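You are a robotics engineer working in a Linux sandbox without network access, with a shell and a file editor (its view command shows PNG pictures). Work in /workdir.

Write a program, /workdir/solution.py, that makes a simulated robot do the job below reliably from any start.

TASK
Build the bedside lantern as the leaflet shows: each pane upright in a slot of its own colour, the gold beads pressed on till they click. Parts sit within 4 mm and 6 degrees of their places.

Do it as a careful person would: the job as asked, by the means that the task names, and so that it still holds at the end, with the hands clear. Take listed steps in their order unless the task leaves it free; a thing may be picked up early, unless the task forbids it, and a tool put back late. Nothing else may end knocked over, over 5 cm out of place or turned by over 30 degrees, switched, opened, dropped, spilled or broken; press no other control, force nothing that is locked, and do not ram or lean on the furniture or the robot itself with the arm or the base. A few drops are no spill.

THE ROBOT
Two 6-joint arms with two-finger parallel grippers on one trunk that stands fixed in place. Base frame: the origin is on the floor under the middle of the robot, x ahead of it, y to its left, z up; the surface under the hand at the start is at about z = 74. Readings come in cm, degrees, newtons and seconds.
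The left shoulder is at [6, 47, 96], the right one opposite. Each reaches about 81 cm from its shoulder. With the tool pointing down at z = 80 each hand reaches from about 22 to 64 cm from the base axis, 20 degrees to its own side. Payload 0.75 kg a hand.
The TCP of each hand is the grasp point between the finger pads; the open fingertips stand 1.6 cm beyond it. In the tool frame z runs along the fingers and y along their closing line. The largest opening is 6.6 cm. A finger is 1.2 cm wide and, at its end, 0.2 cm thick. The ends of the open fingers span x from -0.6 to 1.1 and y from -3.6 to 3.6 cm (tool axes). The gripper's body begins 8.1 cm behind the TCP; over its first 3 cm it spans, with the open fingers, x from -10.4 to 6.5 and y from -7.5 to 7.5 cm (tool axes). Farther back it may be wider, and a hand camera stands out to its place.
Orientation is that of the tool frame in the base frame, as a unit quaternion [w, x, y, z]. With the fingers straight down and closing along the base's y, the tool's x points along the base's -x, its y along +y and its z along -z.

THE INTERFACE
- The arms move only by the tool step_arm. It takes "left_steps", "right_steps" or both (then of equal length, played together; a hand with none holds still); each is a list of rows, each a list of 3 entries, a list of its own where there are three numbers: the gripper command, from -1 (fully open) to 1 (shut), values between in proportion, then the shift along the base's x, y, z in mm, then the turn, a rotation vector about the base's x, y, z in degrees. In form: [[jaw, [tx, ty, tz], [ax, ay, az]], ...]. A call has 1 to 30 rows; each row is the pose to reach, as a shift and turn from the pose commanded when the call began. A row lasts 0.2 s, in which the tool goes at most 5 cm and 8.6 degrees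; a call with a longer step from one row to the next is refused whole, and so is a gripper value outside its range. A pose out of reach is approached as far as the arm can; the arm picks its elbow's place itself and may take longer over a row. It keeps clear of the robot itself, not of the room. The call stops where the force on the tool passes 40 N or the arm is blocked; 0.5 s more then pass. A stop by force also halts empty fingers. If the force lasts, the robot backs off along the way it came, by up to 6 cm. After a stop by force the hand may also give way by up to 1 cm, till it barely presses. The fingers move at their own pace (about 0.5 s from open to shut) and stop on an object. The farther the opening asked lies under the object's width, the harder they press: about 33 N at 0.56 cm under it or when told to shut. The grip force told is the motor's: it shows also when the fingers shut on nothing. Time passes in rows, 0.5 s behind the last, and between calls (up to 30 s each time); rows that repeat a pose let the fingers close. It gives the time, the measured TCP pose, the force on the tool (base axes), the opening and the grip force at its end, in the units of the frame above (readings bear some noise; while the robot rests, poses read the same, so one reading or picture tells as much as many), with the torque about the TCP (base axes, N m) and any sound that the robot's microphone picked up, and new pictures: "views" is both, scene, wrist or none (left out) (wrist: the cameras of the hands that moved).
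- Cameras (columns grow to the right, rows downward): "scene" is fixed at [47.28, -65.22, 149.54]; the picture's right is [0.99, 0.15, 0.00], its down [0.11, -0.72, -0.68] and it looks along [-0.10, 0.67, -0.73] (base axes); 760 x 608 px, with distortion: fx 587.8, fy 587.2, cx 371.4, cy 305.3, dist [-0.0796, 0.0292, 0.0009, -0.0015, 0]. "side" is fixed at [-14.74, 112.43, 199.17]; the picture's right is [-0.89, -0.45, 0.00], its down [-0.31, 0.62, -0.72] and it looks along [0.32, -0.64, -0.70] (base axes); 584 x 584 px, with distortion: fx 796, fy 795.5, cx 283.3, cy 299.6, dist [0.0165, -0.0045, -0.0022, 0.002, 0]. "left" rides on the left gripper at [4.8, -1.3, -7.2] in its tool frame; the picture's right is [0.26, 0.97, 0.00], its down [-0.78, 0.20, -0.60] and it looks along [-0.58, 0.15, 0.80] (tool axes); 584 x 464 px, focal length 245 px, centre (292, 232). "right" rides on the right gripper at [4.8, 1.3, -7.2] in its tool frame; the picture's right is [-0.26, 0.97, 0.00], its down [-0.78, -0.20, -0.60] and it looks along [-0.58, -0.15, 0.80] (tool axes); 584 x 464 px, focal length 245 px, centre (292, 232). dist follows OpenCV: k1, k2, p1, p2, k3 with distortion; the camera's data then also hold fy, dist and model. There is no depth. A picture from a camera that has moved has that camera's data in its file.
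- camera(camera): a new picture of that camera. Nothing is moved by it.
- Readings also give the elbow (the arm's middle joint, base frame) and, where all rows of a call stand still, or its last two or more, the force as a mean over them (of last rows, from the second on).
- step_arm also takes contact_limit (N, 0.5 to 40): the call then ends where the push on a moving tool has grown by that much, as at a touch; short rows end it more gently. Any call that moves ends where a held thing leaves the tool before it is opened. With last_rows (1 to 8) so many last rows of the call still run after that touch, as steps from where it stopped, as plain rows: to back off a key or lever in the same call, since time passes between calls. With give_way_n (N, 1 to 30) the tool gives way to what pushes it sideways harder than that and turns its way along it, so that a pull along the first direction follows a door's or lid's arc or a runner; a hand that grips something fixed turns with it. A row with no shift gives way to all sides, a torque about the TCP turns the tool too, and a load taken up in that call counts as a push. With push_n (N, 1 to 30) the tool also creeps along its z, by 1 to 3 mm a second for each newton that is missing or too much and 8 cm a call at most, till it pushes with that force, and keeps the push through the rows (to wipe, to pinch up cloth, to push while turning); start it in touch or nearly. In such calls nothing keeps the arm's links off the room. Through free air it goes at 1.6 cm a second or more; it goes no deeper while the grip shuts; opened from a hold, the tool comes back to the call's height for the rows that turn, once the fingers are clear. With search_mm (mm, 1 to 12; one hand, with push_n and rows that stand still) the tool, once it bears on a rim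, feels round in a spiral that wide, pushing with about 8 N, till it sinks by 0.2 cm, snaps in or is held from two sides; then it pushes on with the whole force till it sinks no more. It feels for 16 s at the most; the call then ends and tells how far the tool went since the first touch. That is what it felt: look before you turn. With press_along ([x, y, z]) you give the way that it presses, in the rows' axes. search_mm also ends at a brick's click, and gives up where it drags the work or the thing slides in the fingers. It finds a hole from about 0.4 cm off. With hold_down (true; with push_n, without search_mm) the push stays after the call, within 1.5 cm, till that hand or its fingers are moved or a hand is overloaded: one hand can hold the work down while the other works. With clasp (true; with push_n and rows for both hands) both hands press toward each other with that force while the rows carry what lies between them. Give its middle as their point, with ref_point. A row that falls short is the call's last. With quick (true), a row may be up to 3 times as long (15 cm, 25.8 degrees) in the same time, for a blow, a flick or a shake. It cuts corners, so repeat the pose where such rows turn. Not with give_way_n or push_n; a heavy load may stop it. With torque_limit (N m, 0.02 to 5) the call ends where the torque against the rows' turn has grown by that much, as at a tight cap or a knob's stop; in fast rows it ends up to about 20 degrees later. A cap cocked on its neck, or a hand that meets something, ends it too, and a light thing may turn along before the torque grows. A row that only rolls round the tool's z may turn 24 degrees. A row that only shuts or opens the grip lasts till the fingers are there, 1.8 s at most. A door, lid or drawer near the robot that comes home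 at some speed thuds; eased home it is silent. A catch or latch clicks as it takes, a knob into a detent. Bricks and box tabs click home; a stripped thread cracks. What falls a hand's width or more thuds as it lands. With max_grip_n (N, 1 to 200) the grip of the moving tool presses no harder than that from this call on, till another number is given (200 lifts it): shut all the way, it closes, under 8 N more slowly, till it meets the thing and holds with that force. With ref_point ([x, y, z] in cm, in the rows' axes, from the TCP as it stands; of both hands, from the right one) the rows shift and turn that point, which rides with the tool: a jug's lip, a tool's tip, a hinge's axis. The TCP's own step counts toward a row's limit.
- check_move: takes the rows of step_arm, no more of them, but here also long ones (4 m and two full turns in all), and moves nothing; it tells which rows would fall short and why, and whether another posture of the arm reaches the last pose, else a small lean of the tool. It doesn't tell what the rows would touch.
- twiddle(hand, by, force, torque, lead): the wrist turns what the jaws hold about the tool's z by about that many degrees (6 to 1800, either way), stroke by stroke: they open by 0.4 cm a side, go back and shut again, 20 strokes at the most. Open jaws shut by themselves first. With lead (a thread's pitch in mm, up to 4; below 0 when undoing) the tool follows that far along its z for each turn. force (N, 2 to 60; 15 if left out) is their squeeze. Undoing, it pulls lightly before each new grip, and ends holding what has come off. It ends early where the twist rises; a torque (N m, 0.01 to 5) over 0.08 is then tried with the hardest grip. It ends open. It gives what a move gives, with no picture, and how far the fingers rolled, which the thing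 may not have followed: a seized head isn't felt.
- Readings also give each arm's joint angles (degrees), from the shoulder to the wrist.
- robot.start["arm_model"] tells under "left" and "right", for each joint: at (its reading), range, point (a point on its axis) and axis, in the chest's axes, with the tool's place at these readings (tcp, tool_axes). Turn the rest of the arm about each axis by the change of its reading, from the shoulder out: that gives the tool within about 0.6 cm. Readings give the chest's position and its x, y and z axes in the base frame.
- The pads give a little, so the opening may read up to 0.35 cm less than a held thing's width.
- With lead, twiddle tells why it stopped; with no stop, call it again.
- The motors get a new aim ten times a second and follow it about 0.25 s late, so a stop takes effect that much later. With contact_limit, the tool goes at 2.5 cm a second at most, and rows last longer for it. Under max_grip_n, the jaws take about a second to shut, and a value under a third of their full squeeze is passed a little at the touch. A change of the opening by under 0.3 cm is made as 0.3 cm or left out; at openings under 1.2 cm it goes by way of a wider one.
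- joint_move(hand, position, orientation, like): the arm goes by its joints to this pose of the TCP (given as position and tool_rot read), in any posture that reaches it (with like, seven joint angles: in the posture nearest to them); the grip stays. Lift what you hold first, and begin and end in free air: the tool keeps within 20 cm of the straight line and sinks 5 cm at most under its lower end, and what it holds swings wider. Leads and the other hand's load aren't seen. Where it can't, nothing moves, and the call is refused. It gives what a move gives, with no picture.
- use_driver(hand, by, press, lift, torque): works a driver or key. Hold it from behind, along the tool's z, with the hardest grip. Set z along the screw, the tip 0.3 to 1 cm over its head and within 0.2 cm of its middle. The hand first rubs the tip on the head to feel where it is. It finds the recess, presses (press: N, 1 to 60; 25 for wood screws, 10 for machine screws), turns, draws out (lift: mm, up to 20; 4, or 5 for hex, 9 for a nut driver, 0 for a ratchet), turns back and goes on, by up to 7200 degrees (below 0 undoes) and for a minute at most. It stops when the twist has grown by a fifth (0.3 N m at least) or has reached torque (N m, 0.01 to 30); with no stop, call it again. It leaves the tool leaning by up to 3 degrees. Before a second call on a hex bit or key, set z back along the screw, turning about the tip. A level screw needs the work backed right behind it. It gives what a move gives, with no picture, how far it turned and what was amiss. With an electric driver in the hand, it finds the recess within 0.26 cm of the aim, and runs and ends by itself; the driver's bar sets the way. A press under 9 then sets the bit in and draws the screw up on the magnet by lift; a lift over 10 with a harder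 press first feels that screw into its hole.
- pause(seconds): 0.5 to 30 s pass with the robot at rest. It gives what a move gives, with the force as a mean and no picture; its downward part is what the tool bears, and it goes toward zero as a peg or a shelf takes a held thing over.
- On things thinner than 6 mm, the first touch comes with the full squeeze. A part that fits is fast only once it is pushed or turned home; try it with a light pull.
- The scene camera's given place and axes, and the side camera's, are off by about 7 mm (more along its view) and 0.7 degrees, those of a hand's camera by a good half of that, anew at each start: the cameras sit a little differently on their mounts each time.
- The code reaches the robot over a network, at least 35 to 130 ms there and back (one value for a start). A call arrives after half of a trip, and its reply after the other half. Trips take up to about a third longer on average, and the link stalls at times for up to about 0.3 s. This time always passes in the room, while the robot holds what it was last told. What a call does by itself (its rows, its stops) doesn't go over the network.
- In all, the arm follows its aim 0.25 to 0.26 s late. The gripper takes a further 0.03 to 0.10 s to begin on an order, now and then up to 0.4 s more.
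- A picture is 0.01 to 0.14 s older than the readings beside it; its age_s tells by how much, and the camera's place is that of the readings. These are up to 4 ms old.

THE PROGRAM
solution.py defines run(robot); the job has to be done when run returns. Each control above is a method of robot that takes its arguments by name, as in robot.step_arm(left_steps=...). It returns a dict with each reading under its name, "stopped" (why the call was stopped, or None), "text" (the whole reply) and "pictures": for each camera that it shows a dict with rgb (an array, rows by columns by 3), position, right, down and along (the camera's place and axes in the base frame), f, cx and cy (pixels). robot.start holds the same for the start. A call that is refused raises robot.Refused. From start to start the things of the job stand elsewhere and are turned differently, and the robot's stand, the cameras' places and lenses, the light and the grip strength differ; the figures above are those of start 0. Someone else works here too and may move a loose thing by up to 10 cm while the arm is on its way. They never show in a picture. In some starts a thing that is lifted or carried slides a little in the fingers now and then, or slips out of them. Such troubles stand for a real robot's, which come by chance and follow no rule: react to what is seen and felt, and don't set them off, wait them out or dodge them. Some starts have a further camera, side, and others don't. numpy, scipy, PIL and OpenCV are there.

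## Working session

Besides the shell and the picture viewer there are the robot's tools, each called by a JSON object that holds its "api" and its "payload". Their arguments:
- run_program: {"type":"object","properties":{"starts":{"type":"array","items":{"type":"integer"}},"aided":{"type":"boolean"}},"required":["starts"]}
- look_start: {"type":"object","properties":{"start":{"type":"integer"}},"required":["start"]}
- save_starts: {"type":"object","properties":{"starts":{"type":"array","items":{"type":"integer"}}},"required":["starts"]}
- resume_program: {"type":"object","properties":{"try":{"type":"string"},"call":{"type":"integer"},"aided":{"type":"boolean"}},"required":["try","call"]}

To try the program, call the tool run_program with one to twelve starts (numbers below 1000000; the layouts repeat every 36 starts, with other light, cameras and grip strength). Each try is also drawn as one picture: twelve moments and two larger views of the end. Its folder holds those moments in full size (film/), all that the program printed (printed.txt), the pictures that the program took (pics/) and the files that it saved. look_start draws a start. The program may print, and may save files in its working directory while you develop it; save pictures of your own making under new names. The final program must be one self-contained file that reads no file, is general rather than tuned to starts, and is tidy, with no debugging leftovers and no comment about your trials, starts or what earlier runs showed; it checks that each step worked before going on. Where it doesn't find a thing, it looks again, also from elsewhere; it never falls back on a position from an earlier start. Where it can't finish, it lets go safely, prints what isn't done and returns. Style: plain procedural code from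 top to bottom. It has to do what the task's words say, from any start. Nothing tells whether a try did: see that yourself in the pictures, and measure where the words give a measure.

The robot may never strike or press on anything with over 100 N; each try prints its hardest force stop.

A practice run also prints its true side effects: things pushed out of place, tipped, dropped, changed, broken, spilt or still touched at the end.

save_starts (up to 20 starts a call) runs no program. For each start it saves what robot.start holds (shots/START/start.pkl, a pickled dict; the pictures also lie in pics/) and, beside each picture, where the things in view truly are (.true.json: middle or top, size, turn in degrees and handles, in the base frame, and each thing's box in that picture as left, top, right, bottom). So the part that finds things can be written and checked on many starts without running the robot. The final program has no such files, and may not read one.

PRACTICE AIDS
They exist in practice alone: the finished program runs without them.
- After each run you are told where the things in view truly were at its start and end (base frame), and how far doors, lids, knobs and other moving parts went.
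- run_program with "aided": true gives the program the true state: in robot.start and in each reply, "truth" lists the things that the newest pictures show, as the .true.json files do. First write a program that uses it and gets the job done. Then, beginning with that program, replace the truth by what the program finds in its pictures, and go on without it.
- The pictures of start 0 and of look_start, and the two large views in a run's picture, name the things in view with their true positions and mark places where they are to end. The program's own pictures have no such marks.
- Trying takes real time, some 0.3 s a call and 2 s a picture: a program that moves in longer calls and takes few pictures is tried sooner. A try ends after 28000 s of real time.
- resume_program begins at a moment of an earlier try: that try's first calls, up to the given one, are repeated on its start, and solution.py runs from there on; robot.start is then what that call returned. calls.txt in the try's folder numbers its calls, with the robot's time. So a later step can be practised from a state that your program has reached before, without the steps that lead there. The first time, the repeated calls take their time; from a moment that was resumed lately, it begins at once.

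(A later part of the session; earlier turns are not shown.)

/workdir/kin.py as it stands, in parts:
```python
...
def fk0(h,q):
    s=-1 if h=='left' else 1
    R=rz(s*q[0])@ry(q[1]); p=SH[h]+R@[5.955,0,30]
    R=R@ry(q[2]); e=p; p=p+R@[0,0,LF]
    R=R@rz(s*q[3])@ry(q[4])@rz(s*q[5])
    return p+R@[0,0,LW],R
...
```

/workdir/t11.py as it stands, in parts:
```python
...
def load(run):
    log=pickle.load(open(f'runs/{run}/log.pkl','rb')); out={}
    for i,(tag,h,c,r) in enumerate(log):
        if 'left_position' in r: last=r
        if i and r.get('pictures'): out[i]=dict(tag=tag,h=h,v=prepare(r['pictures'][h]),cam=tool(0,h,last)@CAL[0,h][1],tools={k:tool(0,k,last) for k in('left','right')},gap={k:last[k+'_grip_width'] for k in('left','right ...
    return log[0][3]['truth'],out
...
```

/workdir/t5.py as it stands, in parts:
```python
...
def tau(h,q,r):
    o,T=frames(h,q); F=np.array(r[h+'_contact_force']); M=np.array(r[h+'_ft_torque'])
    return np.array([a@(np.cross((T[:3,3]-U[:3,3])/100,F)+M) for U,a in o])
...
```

```bash
cd /workdir && cat dev.py mo.py ex_aim.py ex9.py t11.py dry.py mont.py t5.py
```

```text
import pickle,glob,sys,time,json
for _f in ('src/a_base.py','src/b_solid.py','src/c_edges.py','geo.py'): exec(open('/workdir/'+_f).read())
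np.set_printoptions(linewidth=200,suppress=True,precision=2)
def draw(view,s,scale=2,off=None,w=None):
    im=cv2.resize(np.clip(255*(view['rgb']/255)**.8,0,255).astype(np.uint8)[...,::-1],None,fx=scale,fy=scale,interpolation=cv2.INTER_CUBIC).copy()
    if s is None: return im
    for i,(p,n) in enumerate(zip(s['pixel'],s['normal'])):
        t=np.array([n[1],-n[0]])*.8
        c=(0,255,0) if w is None or w[i]>.3 else (255,0,255)
        cv2.line(im,tuple((((p-t+.5)*scale-.5)*16).astype(int)),tuple((((p+t+.5)*scale-.5)*16).astype(int)),c,1,cv2.LINE_AA,4)
    return im
def jac(view,cam,s,T):
    p=apply(inverse(cam),s['point'])
    g=np.c_[s['normal'],-np.sum(s['normal']*p[:,:2],1)/p[:,2]]*(view['f']/p[:,2:])@cam[:3,:3].T
    return np.c_[g@T[:3,:3],np.cross(s['point']-T[:3,3],g)@T[:3,:3]*np.pi/180],g
def em(J,off,w,prior,x0,sig):
    x=np.zeros(J.shape[1])
    for sg in sig:
        r=off-(J@x)[:,None]
        k=w*np.exp(-.5*(r/sg)**2); tot=k.sum(1)
        W=tot/(tot+.15); m=(k*off).sum(1)/(tot+1e-9)
        A=(J*W[:,None]).T@J/max(sg,1)**2
        x=np.linalg.solve(A+prior,J.T@(W*m)/max(sg,1)**2+prior@x0)
    return x,W,m-J@x
def fitcam(view,cam,bodies,wanted,search=True):
    if search:
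      for span,step,wd in((7,.7,2.5),(1,.35,1.5)):
        s=edge_samples(view,cam,bodies,wanted,6,120)
        g=np.arange(-span,span+.01,step)
        H=[twist([0,0,0,a,b,c]) for a in g for b in g for c in np.arange(-span,span+.01,step*3)]
        px=np.array([project(view,cam@h,s['point'])[0] for h in H])
        sc=edge_scores(view,s,px,s['normal'][None],wd); cam=cam@H[sc.argmax()]
    for reach,sig in((8,[4,3,3,2,2,1.5,1.5]),(4,[2,1.5,1,1,.8,.8]),(3,[1,.8,.7,.7,.7])):
        s=edge_samples(view,cam,bodies,wanted,3,800)
        off,w=edge_candidates(view,s,reach)
        x,W,r=em(-jac(view,cam,s,cam)[0],off,w,np.eye(6)*.1,np.zeros(6),sig)
        cam=cam@twist(x)
    return cam,s,W,r
def truth_bodies(tr,g=G):
    P=[t for t in tr if t['name']=='lantern plinth'][0]
    posts=[t for t in tr if t['name']=='lantern post']; panes=[t for t in tr if 'pane' in t['name']]
    A=np.array(HOLD_POST+[(x,y) for x,y,_ in HOLD_PANE])
    order=[0,1,2,3,4,5]+[8,7,6,10,9,11]
    Bp=np.array([t['centre'][:2] for t in posts+panes]); A=A[order]
    a0,b0=A.mean(0),Bp.mean(0); H=(A-a0).T@(Bp-b0); yaw=np.degrees(np.arctan2(H[0,1]-H[1,0],H[0,0]+H[1,1]))
    B=shift(b0[0],b0[1],74.6)@turn('z',yaw)@shift(-a0[0],-a0[1])
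    out={'plinth':(plinth_shape(g),shift(P['centre'][0],P['centre'][1],74.6)@turn('z',P['yaw']+90)),'board':(board_shape(g),B)}
    ps=post_shape(g)
    for k,(x,y) in enumerate(HOLD_POST): out['post%d'%k]=(ps,B@shift(x,y))
    for k,(x,y,c) in enumerate(HOLD_PANE): out['pane%d'%k]=(pane_shape(g,c),B@shift(x,y,5.8)@turn('y',g.get('LEAN',0))@shift(0,0,-5.8))
    for t in tr:
        c=t['centre']
        if 'candle' in t['name']: out['candle']=(candle_shape(g),shift(c[0],c[1],t['foot_top_z'][0]))
        if 'roof' in t['name']: out['roof']=(roof_shape(g),shift(c[0],c[1],t['foot_top_z'][0])@turn('z',t['yaw']+90))
    out['table']=(shape([solid(box((-24,40),(-55,55),(-3,-.6)),TABLE,False)]),B)
    return out
def fingermask(v):
    r=v['rgb']; m=((r.max(2)<75)&(r.max(2)-r.min(2)<22)).astype(np.uint8)
    m=cv2.morphologyEx(m,cv2.MORPH_OPEN,np.ones((9,9),np.uint8))
    return cv2.dilate(m,np.ones((9,9),np.uint8))
def sub(s,k): return {a:b[k] for a,b in s.items()}
def geofit(items,make,keys,rounds,G):
    """items: dicts v,cam,key ; make(key,g)->list of bodies"""
    for reach,sig in rounds:
        cache={}
        for it in items:
            if it['key'] not in cache:
                b0=make(it['key'],G); ds=[]
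                for k in keys:
                    g=dict(G); g[k]+=1e-3
                    ds.append([(apply(T,b['points'])-apply(T0,a['points']))/1e-3 for (b,T),(a,T0) in zip(make(it['key'],g),b0)])
                cache[it['key']]=b0,[np.array([d[i] for d in ds]) for i in range(len(b0))]
            b0,ds=cache[it['key']]; v=it['v']
            s=edge_samples(v,it['cam'],b0,it.get('wanted',range(len(b0)-1)),3,600)
            if 'mask' in it: px=s['pixel'].round().astype(int); s=sub(s,it['mask'][px[:,1],px[:,0]]==0)
            off,w=edge_candidates(v,s,reach); Jc,g=jac(v,it['cam'],s,it['cam'])
            Jg=np.zeros((len(g),len(keys)))
            for b in np.unique(s['body']):
                m=s['body']==b; e=b0[b][0]['ends'][s['edge'][m]]; t=s['along'][m][None,:,None]
                Jg[m]=np.einsum('knj,nj->nk',ds[b][:,e[:,0]]*(1-t)+ds[b][:,e[:,1]]*t,g[m])
            it.update(s=s,off=off,w=w,Jc=-Jc,Jg=Jg,x=np.zeros(6))
        y=np.zeros(len(keys))
        for sg in sig:
            A=np.eye(len(keys))*30; b=np.zeros(len(keys))
            for it in items:
                r=it['off']-(it['Jc']@it['x']+it['Jg']@y)[:,None]
                k=it['w']*np.exp(-.5*(r/sg)**2); tot=k.sum(1); W=tot/(tot+.15); m=(k*it['off']).sum(1)/(tot+1e-9)
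                Jc,Jg=it['Jc'],it['Jg']; Ai=np.linalg.inv((Jc*W[:,None]).T@Jc+np.eye(6)*.5); B=(Jc*W[:,None]).T@Jg; bc=Jc.T@(W*m)
                A+=(Jg*W[:,None]).T@Jg-B.T@Ai@B; b+=Jg.T@(W*m)-B.T@Ai@bc; it['t']=Ai,B,bc; it['W']=W; it['r']=m-Jc@it['x']-Jg@y
            y=np.linalg.solve(A,b)
            for it in items: Ai,B,bc=it['t']; it['x']=Ai@(bc-B@y)
        for it in items: it['cam']=it['cam']@twist(it['x'])
        for k,d in zip(keys,y): G[k]=round(G[k]+d,3)
        print('W %.3f rms %.3f'%(np.mean([it['W'].mean() for it in items]),np.sqrt(np.mean([np.average(it['r']**2,weights=it['W']) for it in items]))))
    print({k:float(G[k]) for k in keys})
def genfit(items,make,p,prior,rounds,verbose=True):
    """p: dict of values, prior: dict key->sigma; make(it,p)->(bodies,cam); it['keys'] optional subset"""
    keys=list(prior); p0=dict(p)
    for reach,sig in rounds:
        Js,offs,ws=[],[],[]
        for it in items:
            b0,cam=make(it,p); v=it['v']
            s=edge_samples(v,cam,b0,it.get('wanted',range(len(b0))),3,600)
            if 'mask' in it: px=s['pixel'].round().astype(int); s=sub(s,it['mask'][px[:,1],px[:,0]]==0)
            if 'sel' in it: s=sub(s,it['sel'](s,b0))
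            off,w=edge_candidates(v,s,reach)
            def pix(bs,cam):
                P=np.zeros_like(s['point'])
                for b in np.unique(s['body']):
                    m=s['body']==b; e=b0[b][0]['ends'][s['edge'][m]]; t=s['along'][m][:,None]; q=apply(bs[b][1],bs[b][0]['points'])
                    P[m]=q[e[:,0]]*(1-t)+q[e[:,1]]*t
                return np.sum(project(v,cam,P)[0]*s['normal'],1)
            x0=pix(b0,cam); J=np.zeros((len(x0),len(keys)))
            for i,k in enumerate(keys):
                if '#' in k and k.split('#')[0] not in it.get('own',()): continue
                g=dict(p); g[k]+=1e-3; J[:,i]=(pix(*make(it,g))-x0)/1e-3
            Js.append(J);offs.append(off);ws.append(w); it['s']=s; it['cam_']=cam
        x,W,r=em(np.vstack(Js),np.vstack(offs),np.vstack(ws),np.diag([1/prior[k]**2 for k in keys]),np.array([p0[k]-p[k] for k in keys]),sig)
        for k,d in zip(keys,x): p[k]=round(float(p[k]+d),3)
        n=0
        for it in items: m=len(it['s']['body']); it['W']=W[n:n+m]; n+=m
        if verbose: print('W %.3f rms %.3f'%(W.mean(),np.sqrt(np.average(r*r,weights=W))))
    print({k:p[k] for k in keys if '#' not in k})
def six(p,name): return twist([p[f'{name}#{i}'] for i in range(6)])
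def add6(p,prior,name,sp,sr):
    for i in range(6): p[f'{name}#{i}']=0.; prior[f'{name}#{i}']=(sp if np.isscalar(sp) else sp[i]) if i<3 else (sr if np.isscalar(sr) else sr[i-3])
import pickle
CAMP={'left':np.array([4.8,-1.3,-7.2]),'right':np.array([4.8,1.3,-7.2])}
CMD={}; JAW={'left':-1,'right':-1}; LOG=[]; LAST={}
def T(h,p,tilt,roll=0,daz=0):
    az=np.degrees(np.arctan2(p[1]-SH[h][1],p[0]-6))+daz
    return rz(az)@ry(-tilt)@DOWN@rz(roll)
def qof(h): return ik(h,LAST[h+'_position'],R_of(LAST[h+'_tool_rot']))
def note(tag,h,r):
    LAST.update(r); LOG.append((tag,h,{k:np.array(v) for k,v in CMD.items()},r))
def sync(robot,h,p,R):
    q=Rot.from_matrix(R).as_quat()
    r=robot.joint_move(hand=h,position=list(map(float,p)),orientation=[q[3],q[0],q[1],q[2]])
    CMD[h]=ik(h,p,R); note('sync',h,r)
def play(robot,h,qs,jaw=None,views=None,tag='',**kw):
    if jaw is not None: JAW[h]=jaw
    for i in range(0,len(qs),30):
        p0,R0=fk0(h,CMD[h]); rows=[]
        for q in qs[i:i+30]:
            p,R=fk0(h,q); rows.append([JAW[h],list((p-p0)*10),list(Rot.from_matrix(R@R0.T).as_rotvec(degrees=True))])
        k=dict(kw); k[h+'_steps']=rows
        if views and i+30>=len(qs): k['views']=views
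        r=robot.step_arm(**k); CMD[h]=q; note(tag,h,r)
        if r['stopped'] or 'out of reach' in r['text']: print('STOP',tag,r['stopped'],[l for l in r['text'].split('\n') if 'reach' in l])
    return r
BIAS=np.array([0,1.0,.5,0,.15,0]); DEAD=np.array([.13,.85,.25,.18,.25,.2])
def go(robot,h,p,R,jaw=None,views=None,line=False,settle=0,tag='go',step=3):
    q1=ik(h,p,R); assert q1 is not None,(h,p)
    q0=qof(h); p0,R0=fk0(h,q0)
    rv=Rot.from_matrix(R@R0.T).as_rotvec()
    n=int(max(np.linalg.norm(p-p0)/step,np.degrees(np.linalg.norm(rv))/5,np.abs(q1-q0).max()/5))+2
    qs=[]; prev=q0; off=CMD[h]-q0
    for i in range(1,n+1):
        t=i/n
        q=ik(h,p0+(p-p0)*t,Rot.from_rotvec(rv*t).as_matrix()@R0) if line else q0+(q1-q0)*t
        s=np.clip((q-prev)/0.1,-1,1); off=off+np.abs(s)*(-BIAS+np.sign(s)*DEAD-off); prev=q
        qs.append(q+off)
    r=play(robot,h,qs,jaw,views if not settle else None,tag)
    for k in range(settle):
        e=q1-qof(h); off=CMD[h]-q1
        s=np.abs(e)>.08
        want=-BIAS+np.sign(e)*DEAD
        new=np.where(e>0,np.maximum(want,off+e),np.minimum(want,off+e))
        r=play(robot,h,[q1+np.where(s,new,off)],None,views if k==settle-1 else None,tag+'_s')
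    return r
def grip(robot,h,jaw,**kw): return play(robot,h,[CMD[h]]*3,jaw,tag='grip',**kw)
def snap(robot,c,tag='snap'):
    r=robot.camera(camera=c); LOG.append((tag,c,{k:np.array(v) for k,v in CMD.items()},r)); return r
def begin(robot):
    LAST.update(robot.start); LOG.append(('start',None,{},robot.start))
    for h,s in(('left',1),('right',-1)):
        p=np.array([34,38*s,106.]); sync(robot,h,p,T(h,p,10))
def save(): pickle.dump(LOG,open('log.pkl','wb'))
def aim(h,target,dist,az,el,roll=0):
    # camera looks along azimuth az, el below horizontal
    s=1 if h=='right' else -1
    Rc=np.array([[-.26*s,.97,0],[-.78,-.2*s,-.6],[-.58,-.15*s,.8]]).T
    u,_,v=np.linalg.svd(Rc); Rc=u@v
    R=rz(az)@ry(-(90-el-36))@DOWN@rz(roll)
    d=R@(Rc@[0,-.45,1]); d/=np.linalg.norm(d)
    d0=rz(az)@ry(el)@[1,0,0]
    a=np.cross(d,d0); R=Rot.from_rotvec(a/max(np.linalg.norm(a),1e-9)*np.arccos(np.clip(d@d0,-1,1))).as_matrix()@R
    return np.array(target)-d0*dist-R@CAMP[h],R
CAL={'left':np.array([-0.13, -0.181, 0.307, 0.658, 1.057, 0.765, 0.415, -0.004, -0.455, -0.076, -0.306, -0.382, 0.542, 0.097, 0.216, 0.042, 0.236, 0.13]),'right':np.array([0.831, -0.5, -0.782, -4.545, 0.261, -2.589, -0.037, -0.194, -0.201, 0.103, 0.064, -1.294, 0.0, 0.268, -0.3, -0.179, 0.862, 0.831])}

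def base(h): return shift(SH[h])@twist(CAL[h][12:])@shift(-SH[h])
def toread(h,U):
    V=inverse(base(h))@U; q=ik(h,V[:3,3],V[:3,:3]); assert q is not None,U
    return fk0(h,q-CAL[h][:6])
def true(h):
    p,R=fk0(h,qof(h)+CAL[h][:6]); return base(h)@pose(R,p)
def tgo(robot,h,U,**k): return go(robot,h,*toread(h,U),**k)
def trim(robot,h,U,pt,n=4):
    for i in range(n):
        e=apply(U,pt)-apply(true(h),pt); print(' trim',e.round(2))
        if np.linalg.norm(e[:2])<.06 and abs(e[2])<.12: return
        q=qof(h); f=lambda q:(lambda p,R:p+R@pt)(*fk0(h,q))
        J=np.array([(f(q+d)-f(q))/.01 for d in np.eye(6)[:3]*.01]).T
        dq=np.r_[np.linalg.solve(J,e),0,0,0]; off=CMD[h]-q
        want=-BIAS+np.sign(dq)*DEAD*.7
        new=np.where(dq>.03,np.maximum(off,want),np.where(dq<-.03,np.minimum(off,want),off))
        play(robot,h,[q+new+dq*.5,q+new+dq,q+new+dq])
def show(robot,h,tg,dist,az,el,tag):
    p,R=aim(h,tg,dist,az,el); tgo(robot,h,pose(R,p)); snap(robot,h,tag)
def park(robot,h):
    p=np.array([34,38*(1 if h=='left' else -1),106.]); go(robot,h,p,T(h,p,10))
def st(h): print(h,'gap',LAST[h+'_grip_width'],LAST[h+'_gripper_force'],'F',LAST[h+'_contact_force'],true(h)[:3,3].round(2))
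def run(robot):
    begin(robot); h='right'; out=[]; rng=np.random.default_rng(0)
    for k,(g,tilt,roll,daz) in enumerate((([58,-46,75.3],30,0,0),([62,-48,75.3],40,20,40),([50,-47,75.3],15,0,0),([60,-52,75.3],40,-20,-50))):
        g=np.array(g); U=pose(T(h,g,tilt,roll,daz),g)
        tgo(robot,h,shift(0,0,25)@U,jaw=1); tgo(robot,h,shift(0,0,4)@U,line=True); tgo(robot,h,U,line=True)
        p,R=fk0(h,CMD[h]); out.append((k,CMD[h].copy(),qof(h),LAST[h+'_contact_force'],LAST[h+'_ft_torque']))
        for d in([0,0,-1],[0,0,-2],[-.5,0,-3],[-1,0,-4],[-1,1,-4],[-1,2,-4],[-1,0,-5],[-1,-2,-5],[-2,-1,-5],[-1,0,-6],[-1,0,-3],[0,0,0]):
            r=play(robot,h,[ik(h,p+d,R)]*4); out.append((k,CMD[h].copy(),qof(h),LAST[h+'_contact_force'],LAST[h+'_ft_torque']))
            if r['stopped']: break
        sync(robot,h,*toread(h,shift(0,0,8)@U)); tgo(robot,h,shift(0,0,25)@U,line=True)
    pickle.dump(out,open('dyn.pkl','wb'))
    park(robot,h)
    for q in([20,-20,110,0,10,0],[20,-10,140,90,40,-90],[20,-10,140,130,60,-130],[20,-10,140,130,90,-130],[20,-10,100,0,110,175],[20,-10,100,0,90,175],[20,-10,100,0,70,175],[20,-10,100,0,120,0],[20,-10,100,0,110,90],[70,-10,130,0,50,0],[85,0,120,0,60,0],[50,-30,150,0,30,0],[50,-10,140,0,50,0],[20,-40,160,0,20,0],[60,10,130,0,40,0]):
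        q=np.array(q,float); p0,R0=fk0(h,CMD[h]); rows=[]
        for t in np.arange(1,21)/20:
            p,R=fk0(h,CMD[h]+(q-CMD[h])*t); rows.append([1,list((p-p0)*10),list(Rot.from_matrix(R@R0.T).as_rotvec(degrees=True))])
        r=robot.check_move(right_steps=rows); print(q,p.round(0),r['text'][:230])
    print(r.keys())
from dev import *
import kin
from functools import lru_cache
CAL=pickle.load(open('cal.pkl','rb'))
def tool(st,h,r):
    x,m=CAL[st,h]; q=kin.ik(h,r[h+'_position'],kin.R_of(r[h+'_tool_rot'])); p,R=kin.fk0(h,q+x[:6])
    return shift(kin.SH[h])@twist(x[12:])@shift(-kin.SH[h])@pose(R,p)
def load(run):
    log=pickle.load(open(f'runs/{run}/log.pkl','rb')); out={}
    for i,(tag,h,c,r) in enumerate(log):
        if 'left_position' in r: last=r
        if i and r.get('pictures'): out[i]=dict(tag=tag,h=h,v=prepare(r['pictures'][h]),cam=tool(0,h,last)@CAL[0,h][1],tools={k:tool(0,k,last) for k in('left','right')},gap={k:last[k+'_grip_width'] for k in('left','right')})
    return log[0][3]['truth'],out
tr,A=load('012_start0'); _,B=load('009_start0')
FP=np.vstack([box((-.17,.83),(0,.13),(1.65,)),box((-2.6,2.3),(.6,2.6),(-4.6,)),box((-2.6,2.3),(.6,2.6),(-7,))])
FS=[shape([solid(FP*[1,s,1],(45,42,40),False)]) for s in(1,-1)]
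def fingers(it): return [(FS[k],it['tools'][h]@shift(0,s*it['gap'][h]/2)) for h in('left','right') for k,s in((0,1),(1,-1))]
def cached(f,keys):
    g=lru_cache(None)(lambda *a:f(dict(zip(keys,a))))
    return lambda p:g(*[p[k] for k in keys])
def crop(it,b,sc=5,n=60):
    px=it['s']['pixel']; c=((px.min(0)+px.max(0))/2*sc).astype(int); im=np.pad(draw(it['v'],it['s'],sc,w=it['W']),((n*sc,)*2,(n*sc,)*2,(0,0)))
    return im[c[1]:c[1]+2*n*sc,c[0]:c[0]+2*b*sc][::-1,::-1] if b==n else im[c[1]:c[1]+2*n*sc,c[0]+(n-b)*sc:c[0]+(n+b)*sc][::-1,::-1]
R4=[(10,[6,5,4,3,3]),(6,[3,3,2,2]),(4,[2,1.5,1,1]),(3,[1,1,.8,.7])]
if __name__=='__main__':
    C=(120,42,30)
    p=dict(TF0=.42,TC=.15,TF=.55,TG=1.8,TR=.83,TG2=2.8,TB=.79,TH0=10.8,TH=11.8,TP=.3,TP1=13.6,TP2=.1,TT=14.2); keys=list(p); prior={k:.2 for k in p}
    mk=cached(lambda g:shape([solid(lathe([(g['TF0'],0),(g['TF'],g['TC']),(g['TF'],g['TG'])]),C),solid(lathe([(g['TR'],g['TG']),(g['TR'],g['TG2'])]),C),solid(lathe([(g['TB'],g['TG2']),(g['TB'],g['TH0'])]),C),solid(lathe([(g['TR'],g['TH0']),(g['TR'],g['TH'])]),C),solid(lathe([(g['TP'],g['TH']),(g['TP'],g['TP1']),(g['TP2'],g['TT'])],16),C)]),keys)
    L=inverse(A[10]['tools']['right'])@shift(38.5,-12,74.6+13)
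    add6(p,prior,'L',.2,2)
    items=[]
    for i in(14,16,18,22,24,27,34,35):
        it=A[i]; it.update(own=['L',f'c{i}'],wanted=[0],kind='held',i=i); add6(p,prior,f'c{i}',.05 if it['h']=='left' else .01,.12 if it['h']=='left' else .03); items.append(it)
    for i,it in [(8,A[8])]+[(1000+k,B[k]) for k in B if B[k]['tag']=='part'][4:6]:
        it.update(own=[f'c{i}'],wanted=range(6),kind='row',i=i); add6(p,prior,f'c{i}',.1,.15); items.append(it)
    def make(it,p):
        cam=it['cam']@six(p,f"c{it['i']}")
        if it['kind']=='held': return [(mk(p),it['tools']['right']@L@six(p,'L')@shift(0,0,-13))]+fingers(it),cam
        return [(mk(p),shift(38.5,-12-4.4*k,74.6)) for k in range(6)]+fingers(it),cam
    genfit(items,make,p,prior,R4)
    print(np.array([v for k,v in p.items() if '#' in k]).reshape(-1,6))
    it=A[34]; T=make(it,p)[0][0][1]; print('post at hover',T[:3,3],T[:3,2],'socket',[44.75,-.9])
    cv2.imwrite('v/a.png',np.hstack([crop(items[k],w,3,130) for k,w in((2,50),(3,40),(6,40),(8,130))]))
import sys,pickle,json,glob,numpy as np
import solution as S
d=pickle.load(open('shots/%s/start.pkl'%(sys.argv[1:]or[0])[0],'rb'))
d['truth']=max((json.load(open(f))['things'] for f in glob.glob('shots/%s/pics/*.true.json'%(sys.argv[1:]or[0])[0])),key=len)
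class R:
    start=d; P={}
    def rep(s):
        o=dict(stopped=None,text='',left_grip_width=0,right_grip_width=0)
        for h,(p,R) in s.P.items():
            q=S.Rot.from_matrix(R).as_quat(); o[h+'_position']=p; o[h+'_tool_rot']=[q[3],*q[:3]]
        return o
    def joint_move(s,hand,position,orientation): s.P[hand]=np.array(position),S.R_of(orientation); return s.rep()
    def check_move(s,**k): return s.rep()
    def camera(s,camera): return s.rep()
    def step_arm(s,**k):
        for h in('left','right'):
            if h+'_steps' in k:
                a=np.array([[0]*6]+[r[1]+r[2] for r in k[h+'_steps']]); dd=np.diff(a,axis=0)
                if np.linalg.norm(dd[:,:3],axis=1).max()>50 or np.linalg.norm(dd[:,3:],axis=1).max()>12: print('long',dd.max(0))
                p,R=s.P[h]; s.P[h]=p+a[-1,:3]/10,S.Rot.from_rotvec(a[-1,3:],degrees=True).as_matrix()@R
        return s.rep()
S.save=lambda:0
S.run(R())
import cv2,numpy as np,sys
def mont(files,cols,scale=1,rot=False,out='v/a.png',crop=None):
    ims=[]
    for f in files:
        im=cv2.imread(f)
        if crop: im=im[crop[1]:crop[3],crop[0]:crop[2]]
        if rot: im=im[::-1,::-1].copy()
        if scale!=1: im=cv2.resize(im,None,fx=scale,fy=scale,interpolation=cv2.INTER_CUBIC if scale>1 else cv2.INTER_AREA)
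        im=im.copy()
        cv2.putText(im,f.split('/')[-1][:-4],(3,14),0,0.5,(0,255,255),1)
        ims.append(im)
    H=max(i.shape[0] for i in ims);W=max(i.shape[1] for i in ims)
    ims=[np.pad(i,((0,H-i.shape[0]),(0,W-i.shape[1]),(0,0))) for i in ims]
    while len(ims)%cols: ims.append(ims[0]*0)
    cv2.imwrite(out,np.vstack([np.hstack(ims[i:i+cols]) for i in range(0,len(ims),cols)]))
if __name__=='__main__':
    import argparse
    a=argparse.ArgumentParser();a.add_argument('dir');a.add_argument('names',nargs='+');a.add_argument('-c',type=int,default=3);a.add_argument('-s',type=float,default=1);a.add_argument('-r',action='store_true');a.add_argument('-k',type=int,nargs=4)
    a=a.parse_args()
    import glob
    fs=[f for n in a.names for f in sorted(glob.glob(f'{a.dir}/{n}*.png'))]
    mont(fs,a.c,a.s,a.r,crop=a.k)
from dev import *
import kin
def frames(h,q):
    s=-1 if h=='left' else 1
    T=shift(kin.SH[h])@turn('z',s*q[0]); o=[(T,s*T[:3,2])]
    T=T@turn('y',q[1]); o.append((T,T[:3,1]))
    T=T@shift(5.955,0,30)@turn('y',q[2]); o.append((T,T[:3,1]))
    T=T@shift(0,0,30)@turn('z',s*q[3]); o.append((T,s*T[:3,2]))
    T=T@turn('y',q[4]); o.append((T,T[:3,1]))
    T=T@turn('z',s*q[5]); o.append((T,s*T[:3,2]))
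    return o,T@shift(0,0,19.97)
def greg(h,q):
    o,T=frames(h,q); cols=[]
    for link,ax in((1,0),(1,2),(2,2),(4,2),(5,0)):
        v=o[link][0][:3,ax]
        cols.append([np.cross(o[j][1],v)[2] if j<=link else 0 for j in range(6)])
    return np.array(cols).T
def tau(h,q,r):
    o,T=frames(h,q); F=np.array(r[h+'_contact_force']); M=np.array(r[h+'_ft_torque'])
    return np.array([a@(np.cross((T[:3,3]-U[:3,3])/100,F)+M) for U,a in o])
if __name__=='__main__':
  for f in sorted(glob.glob('runs/00[89]_start*/log.pkl')):
    log=pickle.load(open(f,'rb'))
    for h in('left','right'):
        D=[]
        for tag,hh,cmd,r in log:
            if hh==h and tag in('cal','go'):
                q=kin.ik(h,r[h+'_position'],kin.R_of(r[h+'_tool_rot'])); D.append((q,cmd[h]-q,tau(h,q,r),greg(h,q)))
        q,off,t,Gr=map(np.array,zip(*D))
        print(f,h,len(D))
        for j in range(6):
            A=np.c_[np.radians(off[:,j]),Gr[:,j]]; x=np.linalg.lstsq(A,t[:,j],rcond=1e-6)[0]
            print('  j',j+1,x,'rms %.3f'%(A@x-t[:,j]).std(),'|tau| pct',np.percentile(np.abs(t[:,j]),[10,50,90]))
```

```bash
cd /workdir && cat runs/013_start0/printed.txt | head -80; ls runs runs/012_start0 shots/0 shots/0/pics; cat t3.py
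```

```text
STOP  stopped in row 2 (right hand): the force on the tool passed its limit at 44 N (the readings are from after the stop); the commanded pose is now the measured one []
STOP  stopped in row 3 (right hand): the force on the tool passed its limit at 41 N (the readings are from after the stop); the commanded pose is now the measured one []
STOP  stopped in row 2 (right hand): the force on the tool passed its limit at 50 N (the readings are from after the stop); the commanded pose is now the measured one []
STOP  stopped in row 2 (right hand): the force on the tool passed its limit at 41 N (the readings are from after the stop); the commanded pose is now the measured one []
[ 20. -20. 110.   0.  10.   0.] [ 48. -32. 123.] every row is in reach
[ 20. -10. 140.  90.  40. -90.] [ 35. -23.  97.] every row is in reach
[  20.  -10.  140.  130.   60. -130.] [ 38. -21. 109.] every row is in reach
[  20.  -10.  140.  130.   90. -130.] [ 31. -22. 117.] every row is in reach
[ 20. -10. 100.   0. 110. 175.] [ 28. -39. 108.] every row is in reach
[ 20. -10. 100.   0.  90. 175.] [ 35. -37. 107.] every row is in reach
[ 20. -10. 100.   0.  70. 175.] [ 41. -34. 108.] every row is in reach
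[ 20. -10. 100.   0. 120.   0.] [ 25. -40. 109.] every row is in reach
[ 20. -10. 100.   0. 110.  90.] [ 28. -39. 108.] every row is in reach
[ 70. -10. 130.   0.  50.   0.] [ 16. -19.  92.] every row is in reach
[ 85.   0. 120.   0.  60.   0.] [  9. -15.  91.] every row is in reach
[ 50. -30. 150.   0.  30.   0.] [ 23. -27.  93.] every row is in reach
[ 50. -10. 140.   0.  50.   0.] [ 21. -29.  87.] every row is in reach
[ 20. -40. 160.   0.  20.   0.] [ 29. -39.  93.] every row is in reach
[ 60.  10. 130.   0.  40.   0.] [ 21. -21.  82.] every row is in reach
dict_keys(['stopped', 'text', 'every row is in reach', 'truth', 'pictures'])
runs:
002_start1
004_start0
005_start0
006_start0
006_start1
007_start1
008_start0
008_start14
008_start4
009_start0
010_start3
010_start9
011_start3
012_start0
013_start0

runs/012_start0:
calls.txt
film
film.png
log.pkl
pics
printed.txt
solution.py

shots/0:
pics
start.pkl

shots/0/pics:
000_left.json
000_left.png
000_left.true.json
000_right.json
000_right.png
000_right.true.json
000_scene.json
000_scene.png
000_scene.true.json
000_side.json
000_side.png
000_side.true.json
from dev import *
import kin
from scipy.optimize import least_squares
C=pickle.load(open('cams.pkl','rb'))
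def FK(h,q): p,R=kin.fk0(h,q); return pose(R,p)
data=[]
for st in(0,4,14):
  for h in('left','right'):
    D=[c for c in C if c['key']==st and c['h']==h and c['W']>.45]
    Q=[kin.ik(h,c['read'][h+'_position'],kin.R_of(c['read'][h+'_tool_rot'])) for c in D]
    M=[inverse(FK(h,q))@c['stated'] for q,c in zip(Q,D)]
    M0=M[0]@twist(np.mean([untwist(inverse(M[0])@m) for m in M],0))
    tools=[c['stated']@inverse(M0) for c in D]; Q=[kin.ik(h,T[:3,3],T[:3,:3]) for T in tools]
    true=[c['cam']@inverse(M0) for c in D]
    data.append((st,h,np.array(Q),true,np.array([c['cmd'] for c in D])))
def grav(h,q):
    def U(q):
        s=-1 if h=='left' else 1
        R=kin.rz(s*q[0])@kin.ry(q[1]); e=R@[5.955,0,30]; R=R@kin.ry(q[2]); w=e+R@[0,0,30]; p,Rt=kin.fk0(h,q); p=p-kin.SH[h]
        return (.8*e[2]*.7+.8*(e[2]+w[2])/2+.9*(w[2]*.6+p[2]*.4))*.0981
    return np.array([(U(q+d)-U(q-d))/np.radians(.02) for d in np.eye(6)*.01])
models={
 'off':(0,lambda h,q,c,x:(0,np.eye(4))),
 'base':(6,lambda h,q,c,x:(0,shift(kin.SH[h])@twist(x)@shift(-kin.SH[h]))),
 'shift':(3,lambda h,q,c,x:(0,shift(x))),
 'gain':(6,lambda h,q,c,x:(x*(q-[50,30,70,0,60,0])/60,np.eye(4))),
 'grav':(3,lambda h,q,c,x:(np.array([0,x[0],x[1],0,x[2],0])*grav(h,q)/3,np.eye(4))),
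 'back':(6,lambda h,q,c,x:(x*np.clip((c-q+[0,1,.5,0,.15,0])/[.13,.85,.25,.18,.25,.2],-1,1),np.eye(4))),
 'shift+gain':(9,lambda h,q,c,x:(x[3:]*(q-[50,30,70,0,60,0])/60,shift(x[:3]))),
 'shift+back':(9,lambda h,q,c,x:(x[3:]*np.clip((c-q+[0,1,.5,0,.15,0])/[.13,.85,.25,.18,.25,.2],-1,1),shift(x[:3]))),
}
if __name__=='__main__':
 for name,(n,f) in models.items():
  print(name)
  for st,h,Q,true,Cm in data:
    def res(x):
        o=[]
        for q,U,c in zip(Q,true,Cm):
            dq,B=f(h,q,c,x[12:]); o.append(untwist(inverse(B@FK(h,q+x[:6]+dq)@twist(x[6:12]))@U))
        return np.concatenate(o+[x*.05])
    o=least_squares(res,np.zeros(12+n)); print(' ',st,h[0],o.x[:6],o.x[6:9],o.x[12:],'rms',o.fun[:-12-n].reshape(-1,6).std(0))
```

View /workdir/start0/pics/000_scene.png

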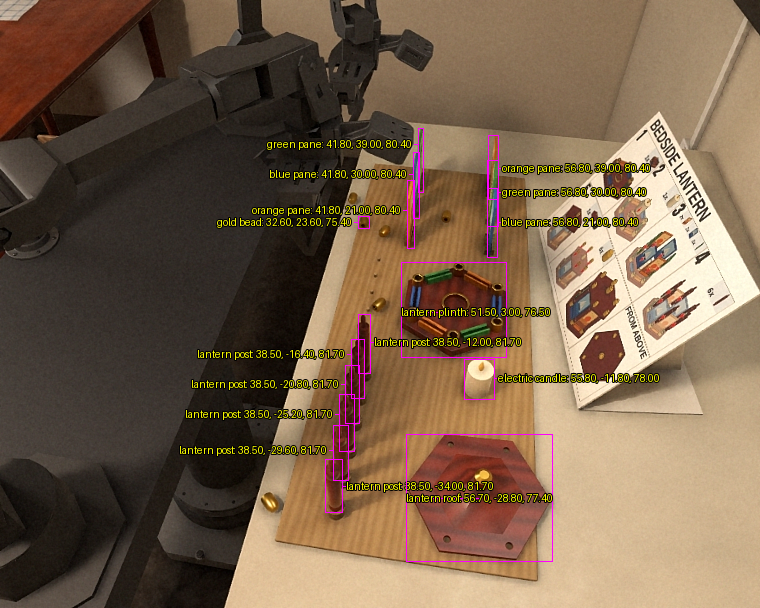

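```bash
cd /workdir && cat > t13.py <<'E'
from dev import *
import kin
from t5 import frames,tau
D=pickle.load(open('runs/013_start0/dyn.pkl','rb'))
h='right'
for k,c,q,F,M in D:
    pc,Rc=kin.fk0(h,c); p,R=kin.fk0(h,q)
    t=tau(h,q,{'right_contact_force':F,'right_ft_torque':M})
    print(k,'dp',(pc-p),'z %.2f'%p[2],'F',np.array(F),'off',c-q,'tau',t)
E
python3 t13.py; cat runs/013_start0/calls.txt | head -30
```

```text
0 dp [0.43 0.13 0.23] z 75.89 F [-4.6 -0.3  9.1] off [ 0.13  0.08 -0.36  0.84 -0.66 -0.99] tau [-0.15 -3.59 -0.57 -0.    0.09 -0.  ]
0 dp [ 0.2   0.15 -0.73] z 75.85 F [-19.1  -0.8  26. ] off [ 0.15  1.3  -0.75  0.77 -0.44 -0.68] tau [-0.49 -9.18  0.64 -0.06  1.07 -0.02]
0 dp [-0.02  0.29 -1.76] z 75.88 F [0.6 0.6 3. ] off [ 0.19  2.61 -0.78  4.14 -1.22 -4.17] tau [ 0.29 -1.8  -1.23  0.07 -0.51  0.05]
1 dp [0.6  0.01 0.23] z 76.41 F [-12.6  -0.2  11.8] off [ 0.29  0.21 -0.74  0.71 -0.72 -0.66] tau [-0.31 -3.96  1.1  -0.25  1.63  0.01]
1 dp [ 0.32  0.2  -0.67] z 76.31 F [-21.9   0.7  24. ] off [ 0.53  1.07 -0.72  0.52 -1.03 -0.87] tau [-0.17 -8.89  0.82 -0.15  2.85  0.03]
1 dp [-0.04  0.32 -1.74] z 76.38 F [-2.   0.6  5.4] off [ 0.67  2.06 -0.53  0.88 -1.48 -1.93] tau [ 0.22 -2.6  -0.86  0.29  0.45  0.05]
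2 dp [ 0.09 -0.13 -0.01] z 75.86 F [-3.6 -1.1 10.6] off [-0.21 -0.    0.16  0.41 -0.61 -0.47] tau [-0.53 -3.67 -0.7  -0.03  0.39  0.04]
2 dp [ 0.06 -0.1  -0.96] z 75.81 F [-18.4  -0.7  35. ] off [-0.11  1.5  -0.13  0.32 -1.47 -0.35] tau [ -0.45 -10.95   0.36  -0.08   2.37  -0.  ]
2 dp [ 0.1  -0.11 -2.01] z 75.86 F [-2.8 -0.3  8.1] off [-0.07  3.17 -0.39  0.39 -2.89 -0.45] tau [-0.13 -2.97 -0.69 -0.07  0.12 -0.04]
3 dp [0.65 0.05 0.17] z 75.25 F [-10.8   1.1  10.5] off [-0.03  0.4  -1.14 -0.1  -0.15  0.38] tau [-0.19 -3.11  1.36  0.24  1.85  0.  ]
3 dp [ 0.42  0.01 -0.74] z 75.16 F [-21.9   2.1  25.6] off [-0.26  1.27 -1.05 -0.01 -0.95  0.95] tau [-0.2  -8.61  1.55  0.06  3.71 -0.14]
3 dp [ 0.35  0.01 -1.8 ] z 75.22 F [-3.6  1.   5.9] off [-0.38  2.59 -1.36 -0.5  -1.71  2.14] tau [ 0.36 -2.36 -0.27 -0.06  0.49 -0.02]
1 1.5 s joint_move
2 3.0 s joint_move
3 5.6 s step_arm
4 7.8 s step_arm
5 9.1 s step_arm
6 10.5 s step_arm
7 11.5 s step_arm
8 12.6 s joint_move
9 14.8 s step_arm
10 17.6 s step_arm
11 19.9 s step_arm
12 21.1 s step_arm
13 22.5 s step_arm
14 23.6 s step_arm
15 24.7 s joint_move
16 26.9 s step_arm
17 29.6 s step_arm
18 32.0 s step_arm
19 33.2 s step_arm
20 34.6 s step_arm
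21 35.5 s step_arm
22 36.6 s joint_move
23 38.8 s step_arm
24 41.8 s step_arm
25 44.0 s step_arm
26 45.4 s step_arm
27 46.8 s step_arm
28 47.8 s step_arm
29 48.8 s joint_move
30 51.0 s step_arm
```

```bash
cd /workdir
ls runs/012_start0/pics | grep png | head -50; ls runs/009_start0/pics | grep png | wc -l; python3 - <<'E'
import pickle
log=pickle.load(open('runs/009_start0/log.pkl','rb'))
print([(i,t,h) for i,(t,h,c,r) in enumerate(log) if r.get('pictures')])
log=pickle.load(open('runs/012_start0/log.pkl','rb'))
print([(i,t,h) for i,(t,h,c,r) in enumerate(log) if r.get('pictures')])
print(log[0][3]['truth'][:3], log[0][3].keys())
print([t['name'] for t in log[0][3]['truth']])
print(log[5][3]['text'])
E
```

```text
000_left.png
000_right.png
000_scene.png
000_side.png
010_right.png
012_right.png
017_right.png
019_left.png
022_left.png
028_left.png
030_left.png
034_left.png
042_left.png
044_right.png
047_left.png
050_left.png
064_left.png
067_left.png
071_left.png
074_right.png
077_right.png
079_right.png
088_right.png
089_left.png
092_right.png
095_right.png
100_left.png
102_left.png
106_left.png
112_left.png
115_left.png
119_right.png
123_right.png
128_right.png
136_right.png
139_right.png
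142_right.png
145_left.png
150_left.png
34
[(0, 'start', None), (6, 'gr', 'right'), (8, 'gr', 'right'), (10, 'gr', 'right'), (12, 'gr', 'right'), (14, 'gr', 'right'), (17, 'gr', 'right'), (19, 'gr', 'right'), (21, 'gr', 'right'), (24, 'gr', 'right'), (26, 'gr', 'right'), (28, 'gr', 'right'), (30, 'gr', 'right'), (32, 'gr', 'right'), (34, 'gr', 'right'), (36, 'gr', 'right'), (39, 'gr', 'right'), (41, 'gr', 'right'), (43, 'gr', 'right'), (45, 'gr', 'right'), (47, 'gr', 'right'), (49, 'gr', 'right'), (54, 'part', 'right'), (58, 'part', 'right'), (62, 'part', 'right'), (66, 'part', 'right'), (70, 'part', 'right'), (74, 'part', 'right'), (78, 'part', 'right'), (82, 'part', 'right'), (86, 'part', 'right')]
[(0, 'start', None), (8, 'pre', 'right'), (10, 'held', 'right'), (14, 'held', 'right'), (16, 'post', 'left'), (18, 'post', 'left'), (22, 'post', 'left'), (24, 'post', 'left'), (27, 'watch', 'left'), (34, 'hover', 'left'), (35, 'hover', 'right'), (38, 'in', 'left'), (41, 'done', 'left'), (52, 'pre', 'left'), (54, 'held', 'left'), (58, 'held', 'left'), (60, 'pane', 'right'), (62, 'pane', 'right'), (64, 'watch', 'right'), (71, 'hover', 'right'), (72, 'hover', 'left'), (75, 'in', 'right'), (78, 'done', 'right'), (82, 'holder', 'left'), (84, 'bead', 'left'), (87, 'bead', 'left'), (92, 'pre', 'left'), (95, 'held', 'left'), (98, 'bead', 'right'), (101, 'bead', 'right'), (105, 'bead', 'right'), (112, 'pre', 'right'), (115, 'held', 'right'), (117, 'held', 'right'), (120, 'roof', 'left'), (124, 'roof', 'left')]
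[{'name': 'lantern plinth', 'centre': [51.5, 3.0, 76.5], 'size': [19.6, 17.0, 3.8], 'yaw': -90.0, 'tilt': 0, 'foot_top_z': [74.6, 78.4]}, {'name': 'electric candle', 'centre': [55.8, -11.8, 78.0], 'size': [3.8, 3.8, 6.8], 'yaw': 30.0, 'tilt': 0, 'foot_top_z': [74.6, 81.4]}, {'name': 'lantern post', 'centre': [38.5, -12.0, 81.7], 'size': [1.7, 1.7, 14.2], 'yaw': -90.0, 'tilt': 0, 'foot_top_z': [74.6, 88.8]}] dict_keys(['stopped', 'text', 'time_s', 'left_position', 'left_tool_rot', 'left_contact_force', 'left_ft_torque', 'left_grip_width', 'left_gripper_force', 'left_joint angles', 'left_elbow', 'right_position', 'right_tool_rot', 'right_contact_force', 'right_ft_torque', 'right_grip_width', 'right_gripper_force', 'right_joint angles', 'right_elbow', 'chest position', 'chest axes', 'truth', 'pictures', 'arm_model'])
['lantern plinth', 'electric candle', 'lantern post', 'lantern post', 'lantern post', 'lantern post', 'lantern post', 'lantern post', 'green pane', 'blue pane', 'orange pane', 'green pane', 'blue pane', 'orange pane', 'lantern roof', 'gold bead']
time_s: 9.3
left_position: [34.03, 37.95, 105.51]
left_tool_rot: [0.077, 0.153, 0.985, -0.013]
left_contact_force: [4.5, -2.1, 2.6]
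left_ft_torque: [0.09, 0.12, 0.0]
left_grip_width: 6.6
left_gripper_force: 0.1
left_joint angles: [17.9, -18.0, 0.0, 110.2, 0.0, 78.9, 0.2]
left_elbow: [2.58, 48.1, 126.39]
right_position: [38.98, -13.78, 88.52]
right_tool_rot: [0.305, -0.312, 0.887, 0.15]
right_contact_force: [1.8, 1.1, 3.4]
right_ft_torque: [-0.11, 0.11, 0.03]
right_grip_width: 2.61
right_gripper_force: 0.1
right_joint angles: [45.1, 11.8, 0.0, 120.8, 1.7, 7.8, 4.8]
right_elbow: [14.38, -38.49, 124.2]
right joints allow a turn about the tool's z of: [170.0, -180.0]
chest position: [-0.0, -0.01, 96.01]
chest axes: [[1.0, 0.0, 0.0], [0.0, 1.0, 0.0], [0.0, 0.0, 1.0]]
```

```bash
cd /workdir && python3 mont.py runs/012_start0/pics 042_left 044_right 089_left 100_left 102_left 115_left -c 3 -r
```

```text
(no output)
```

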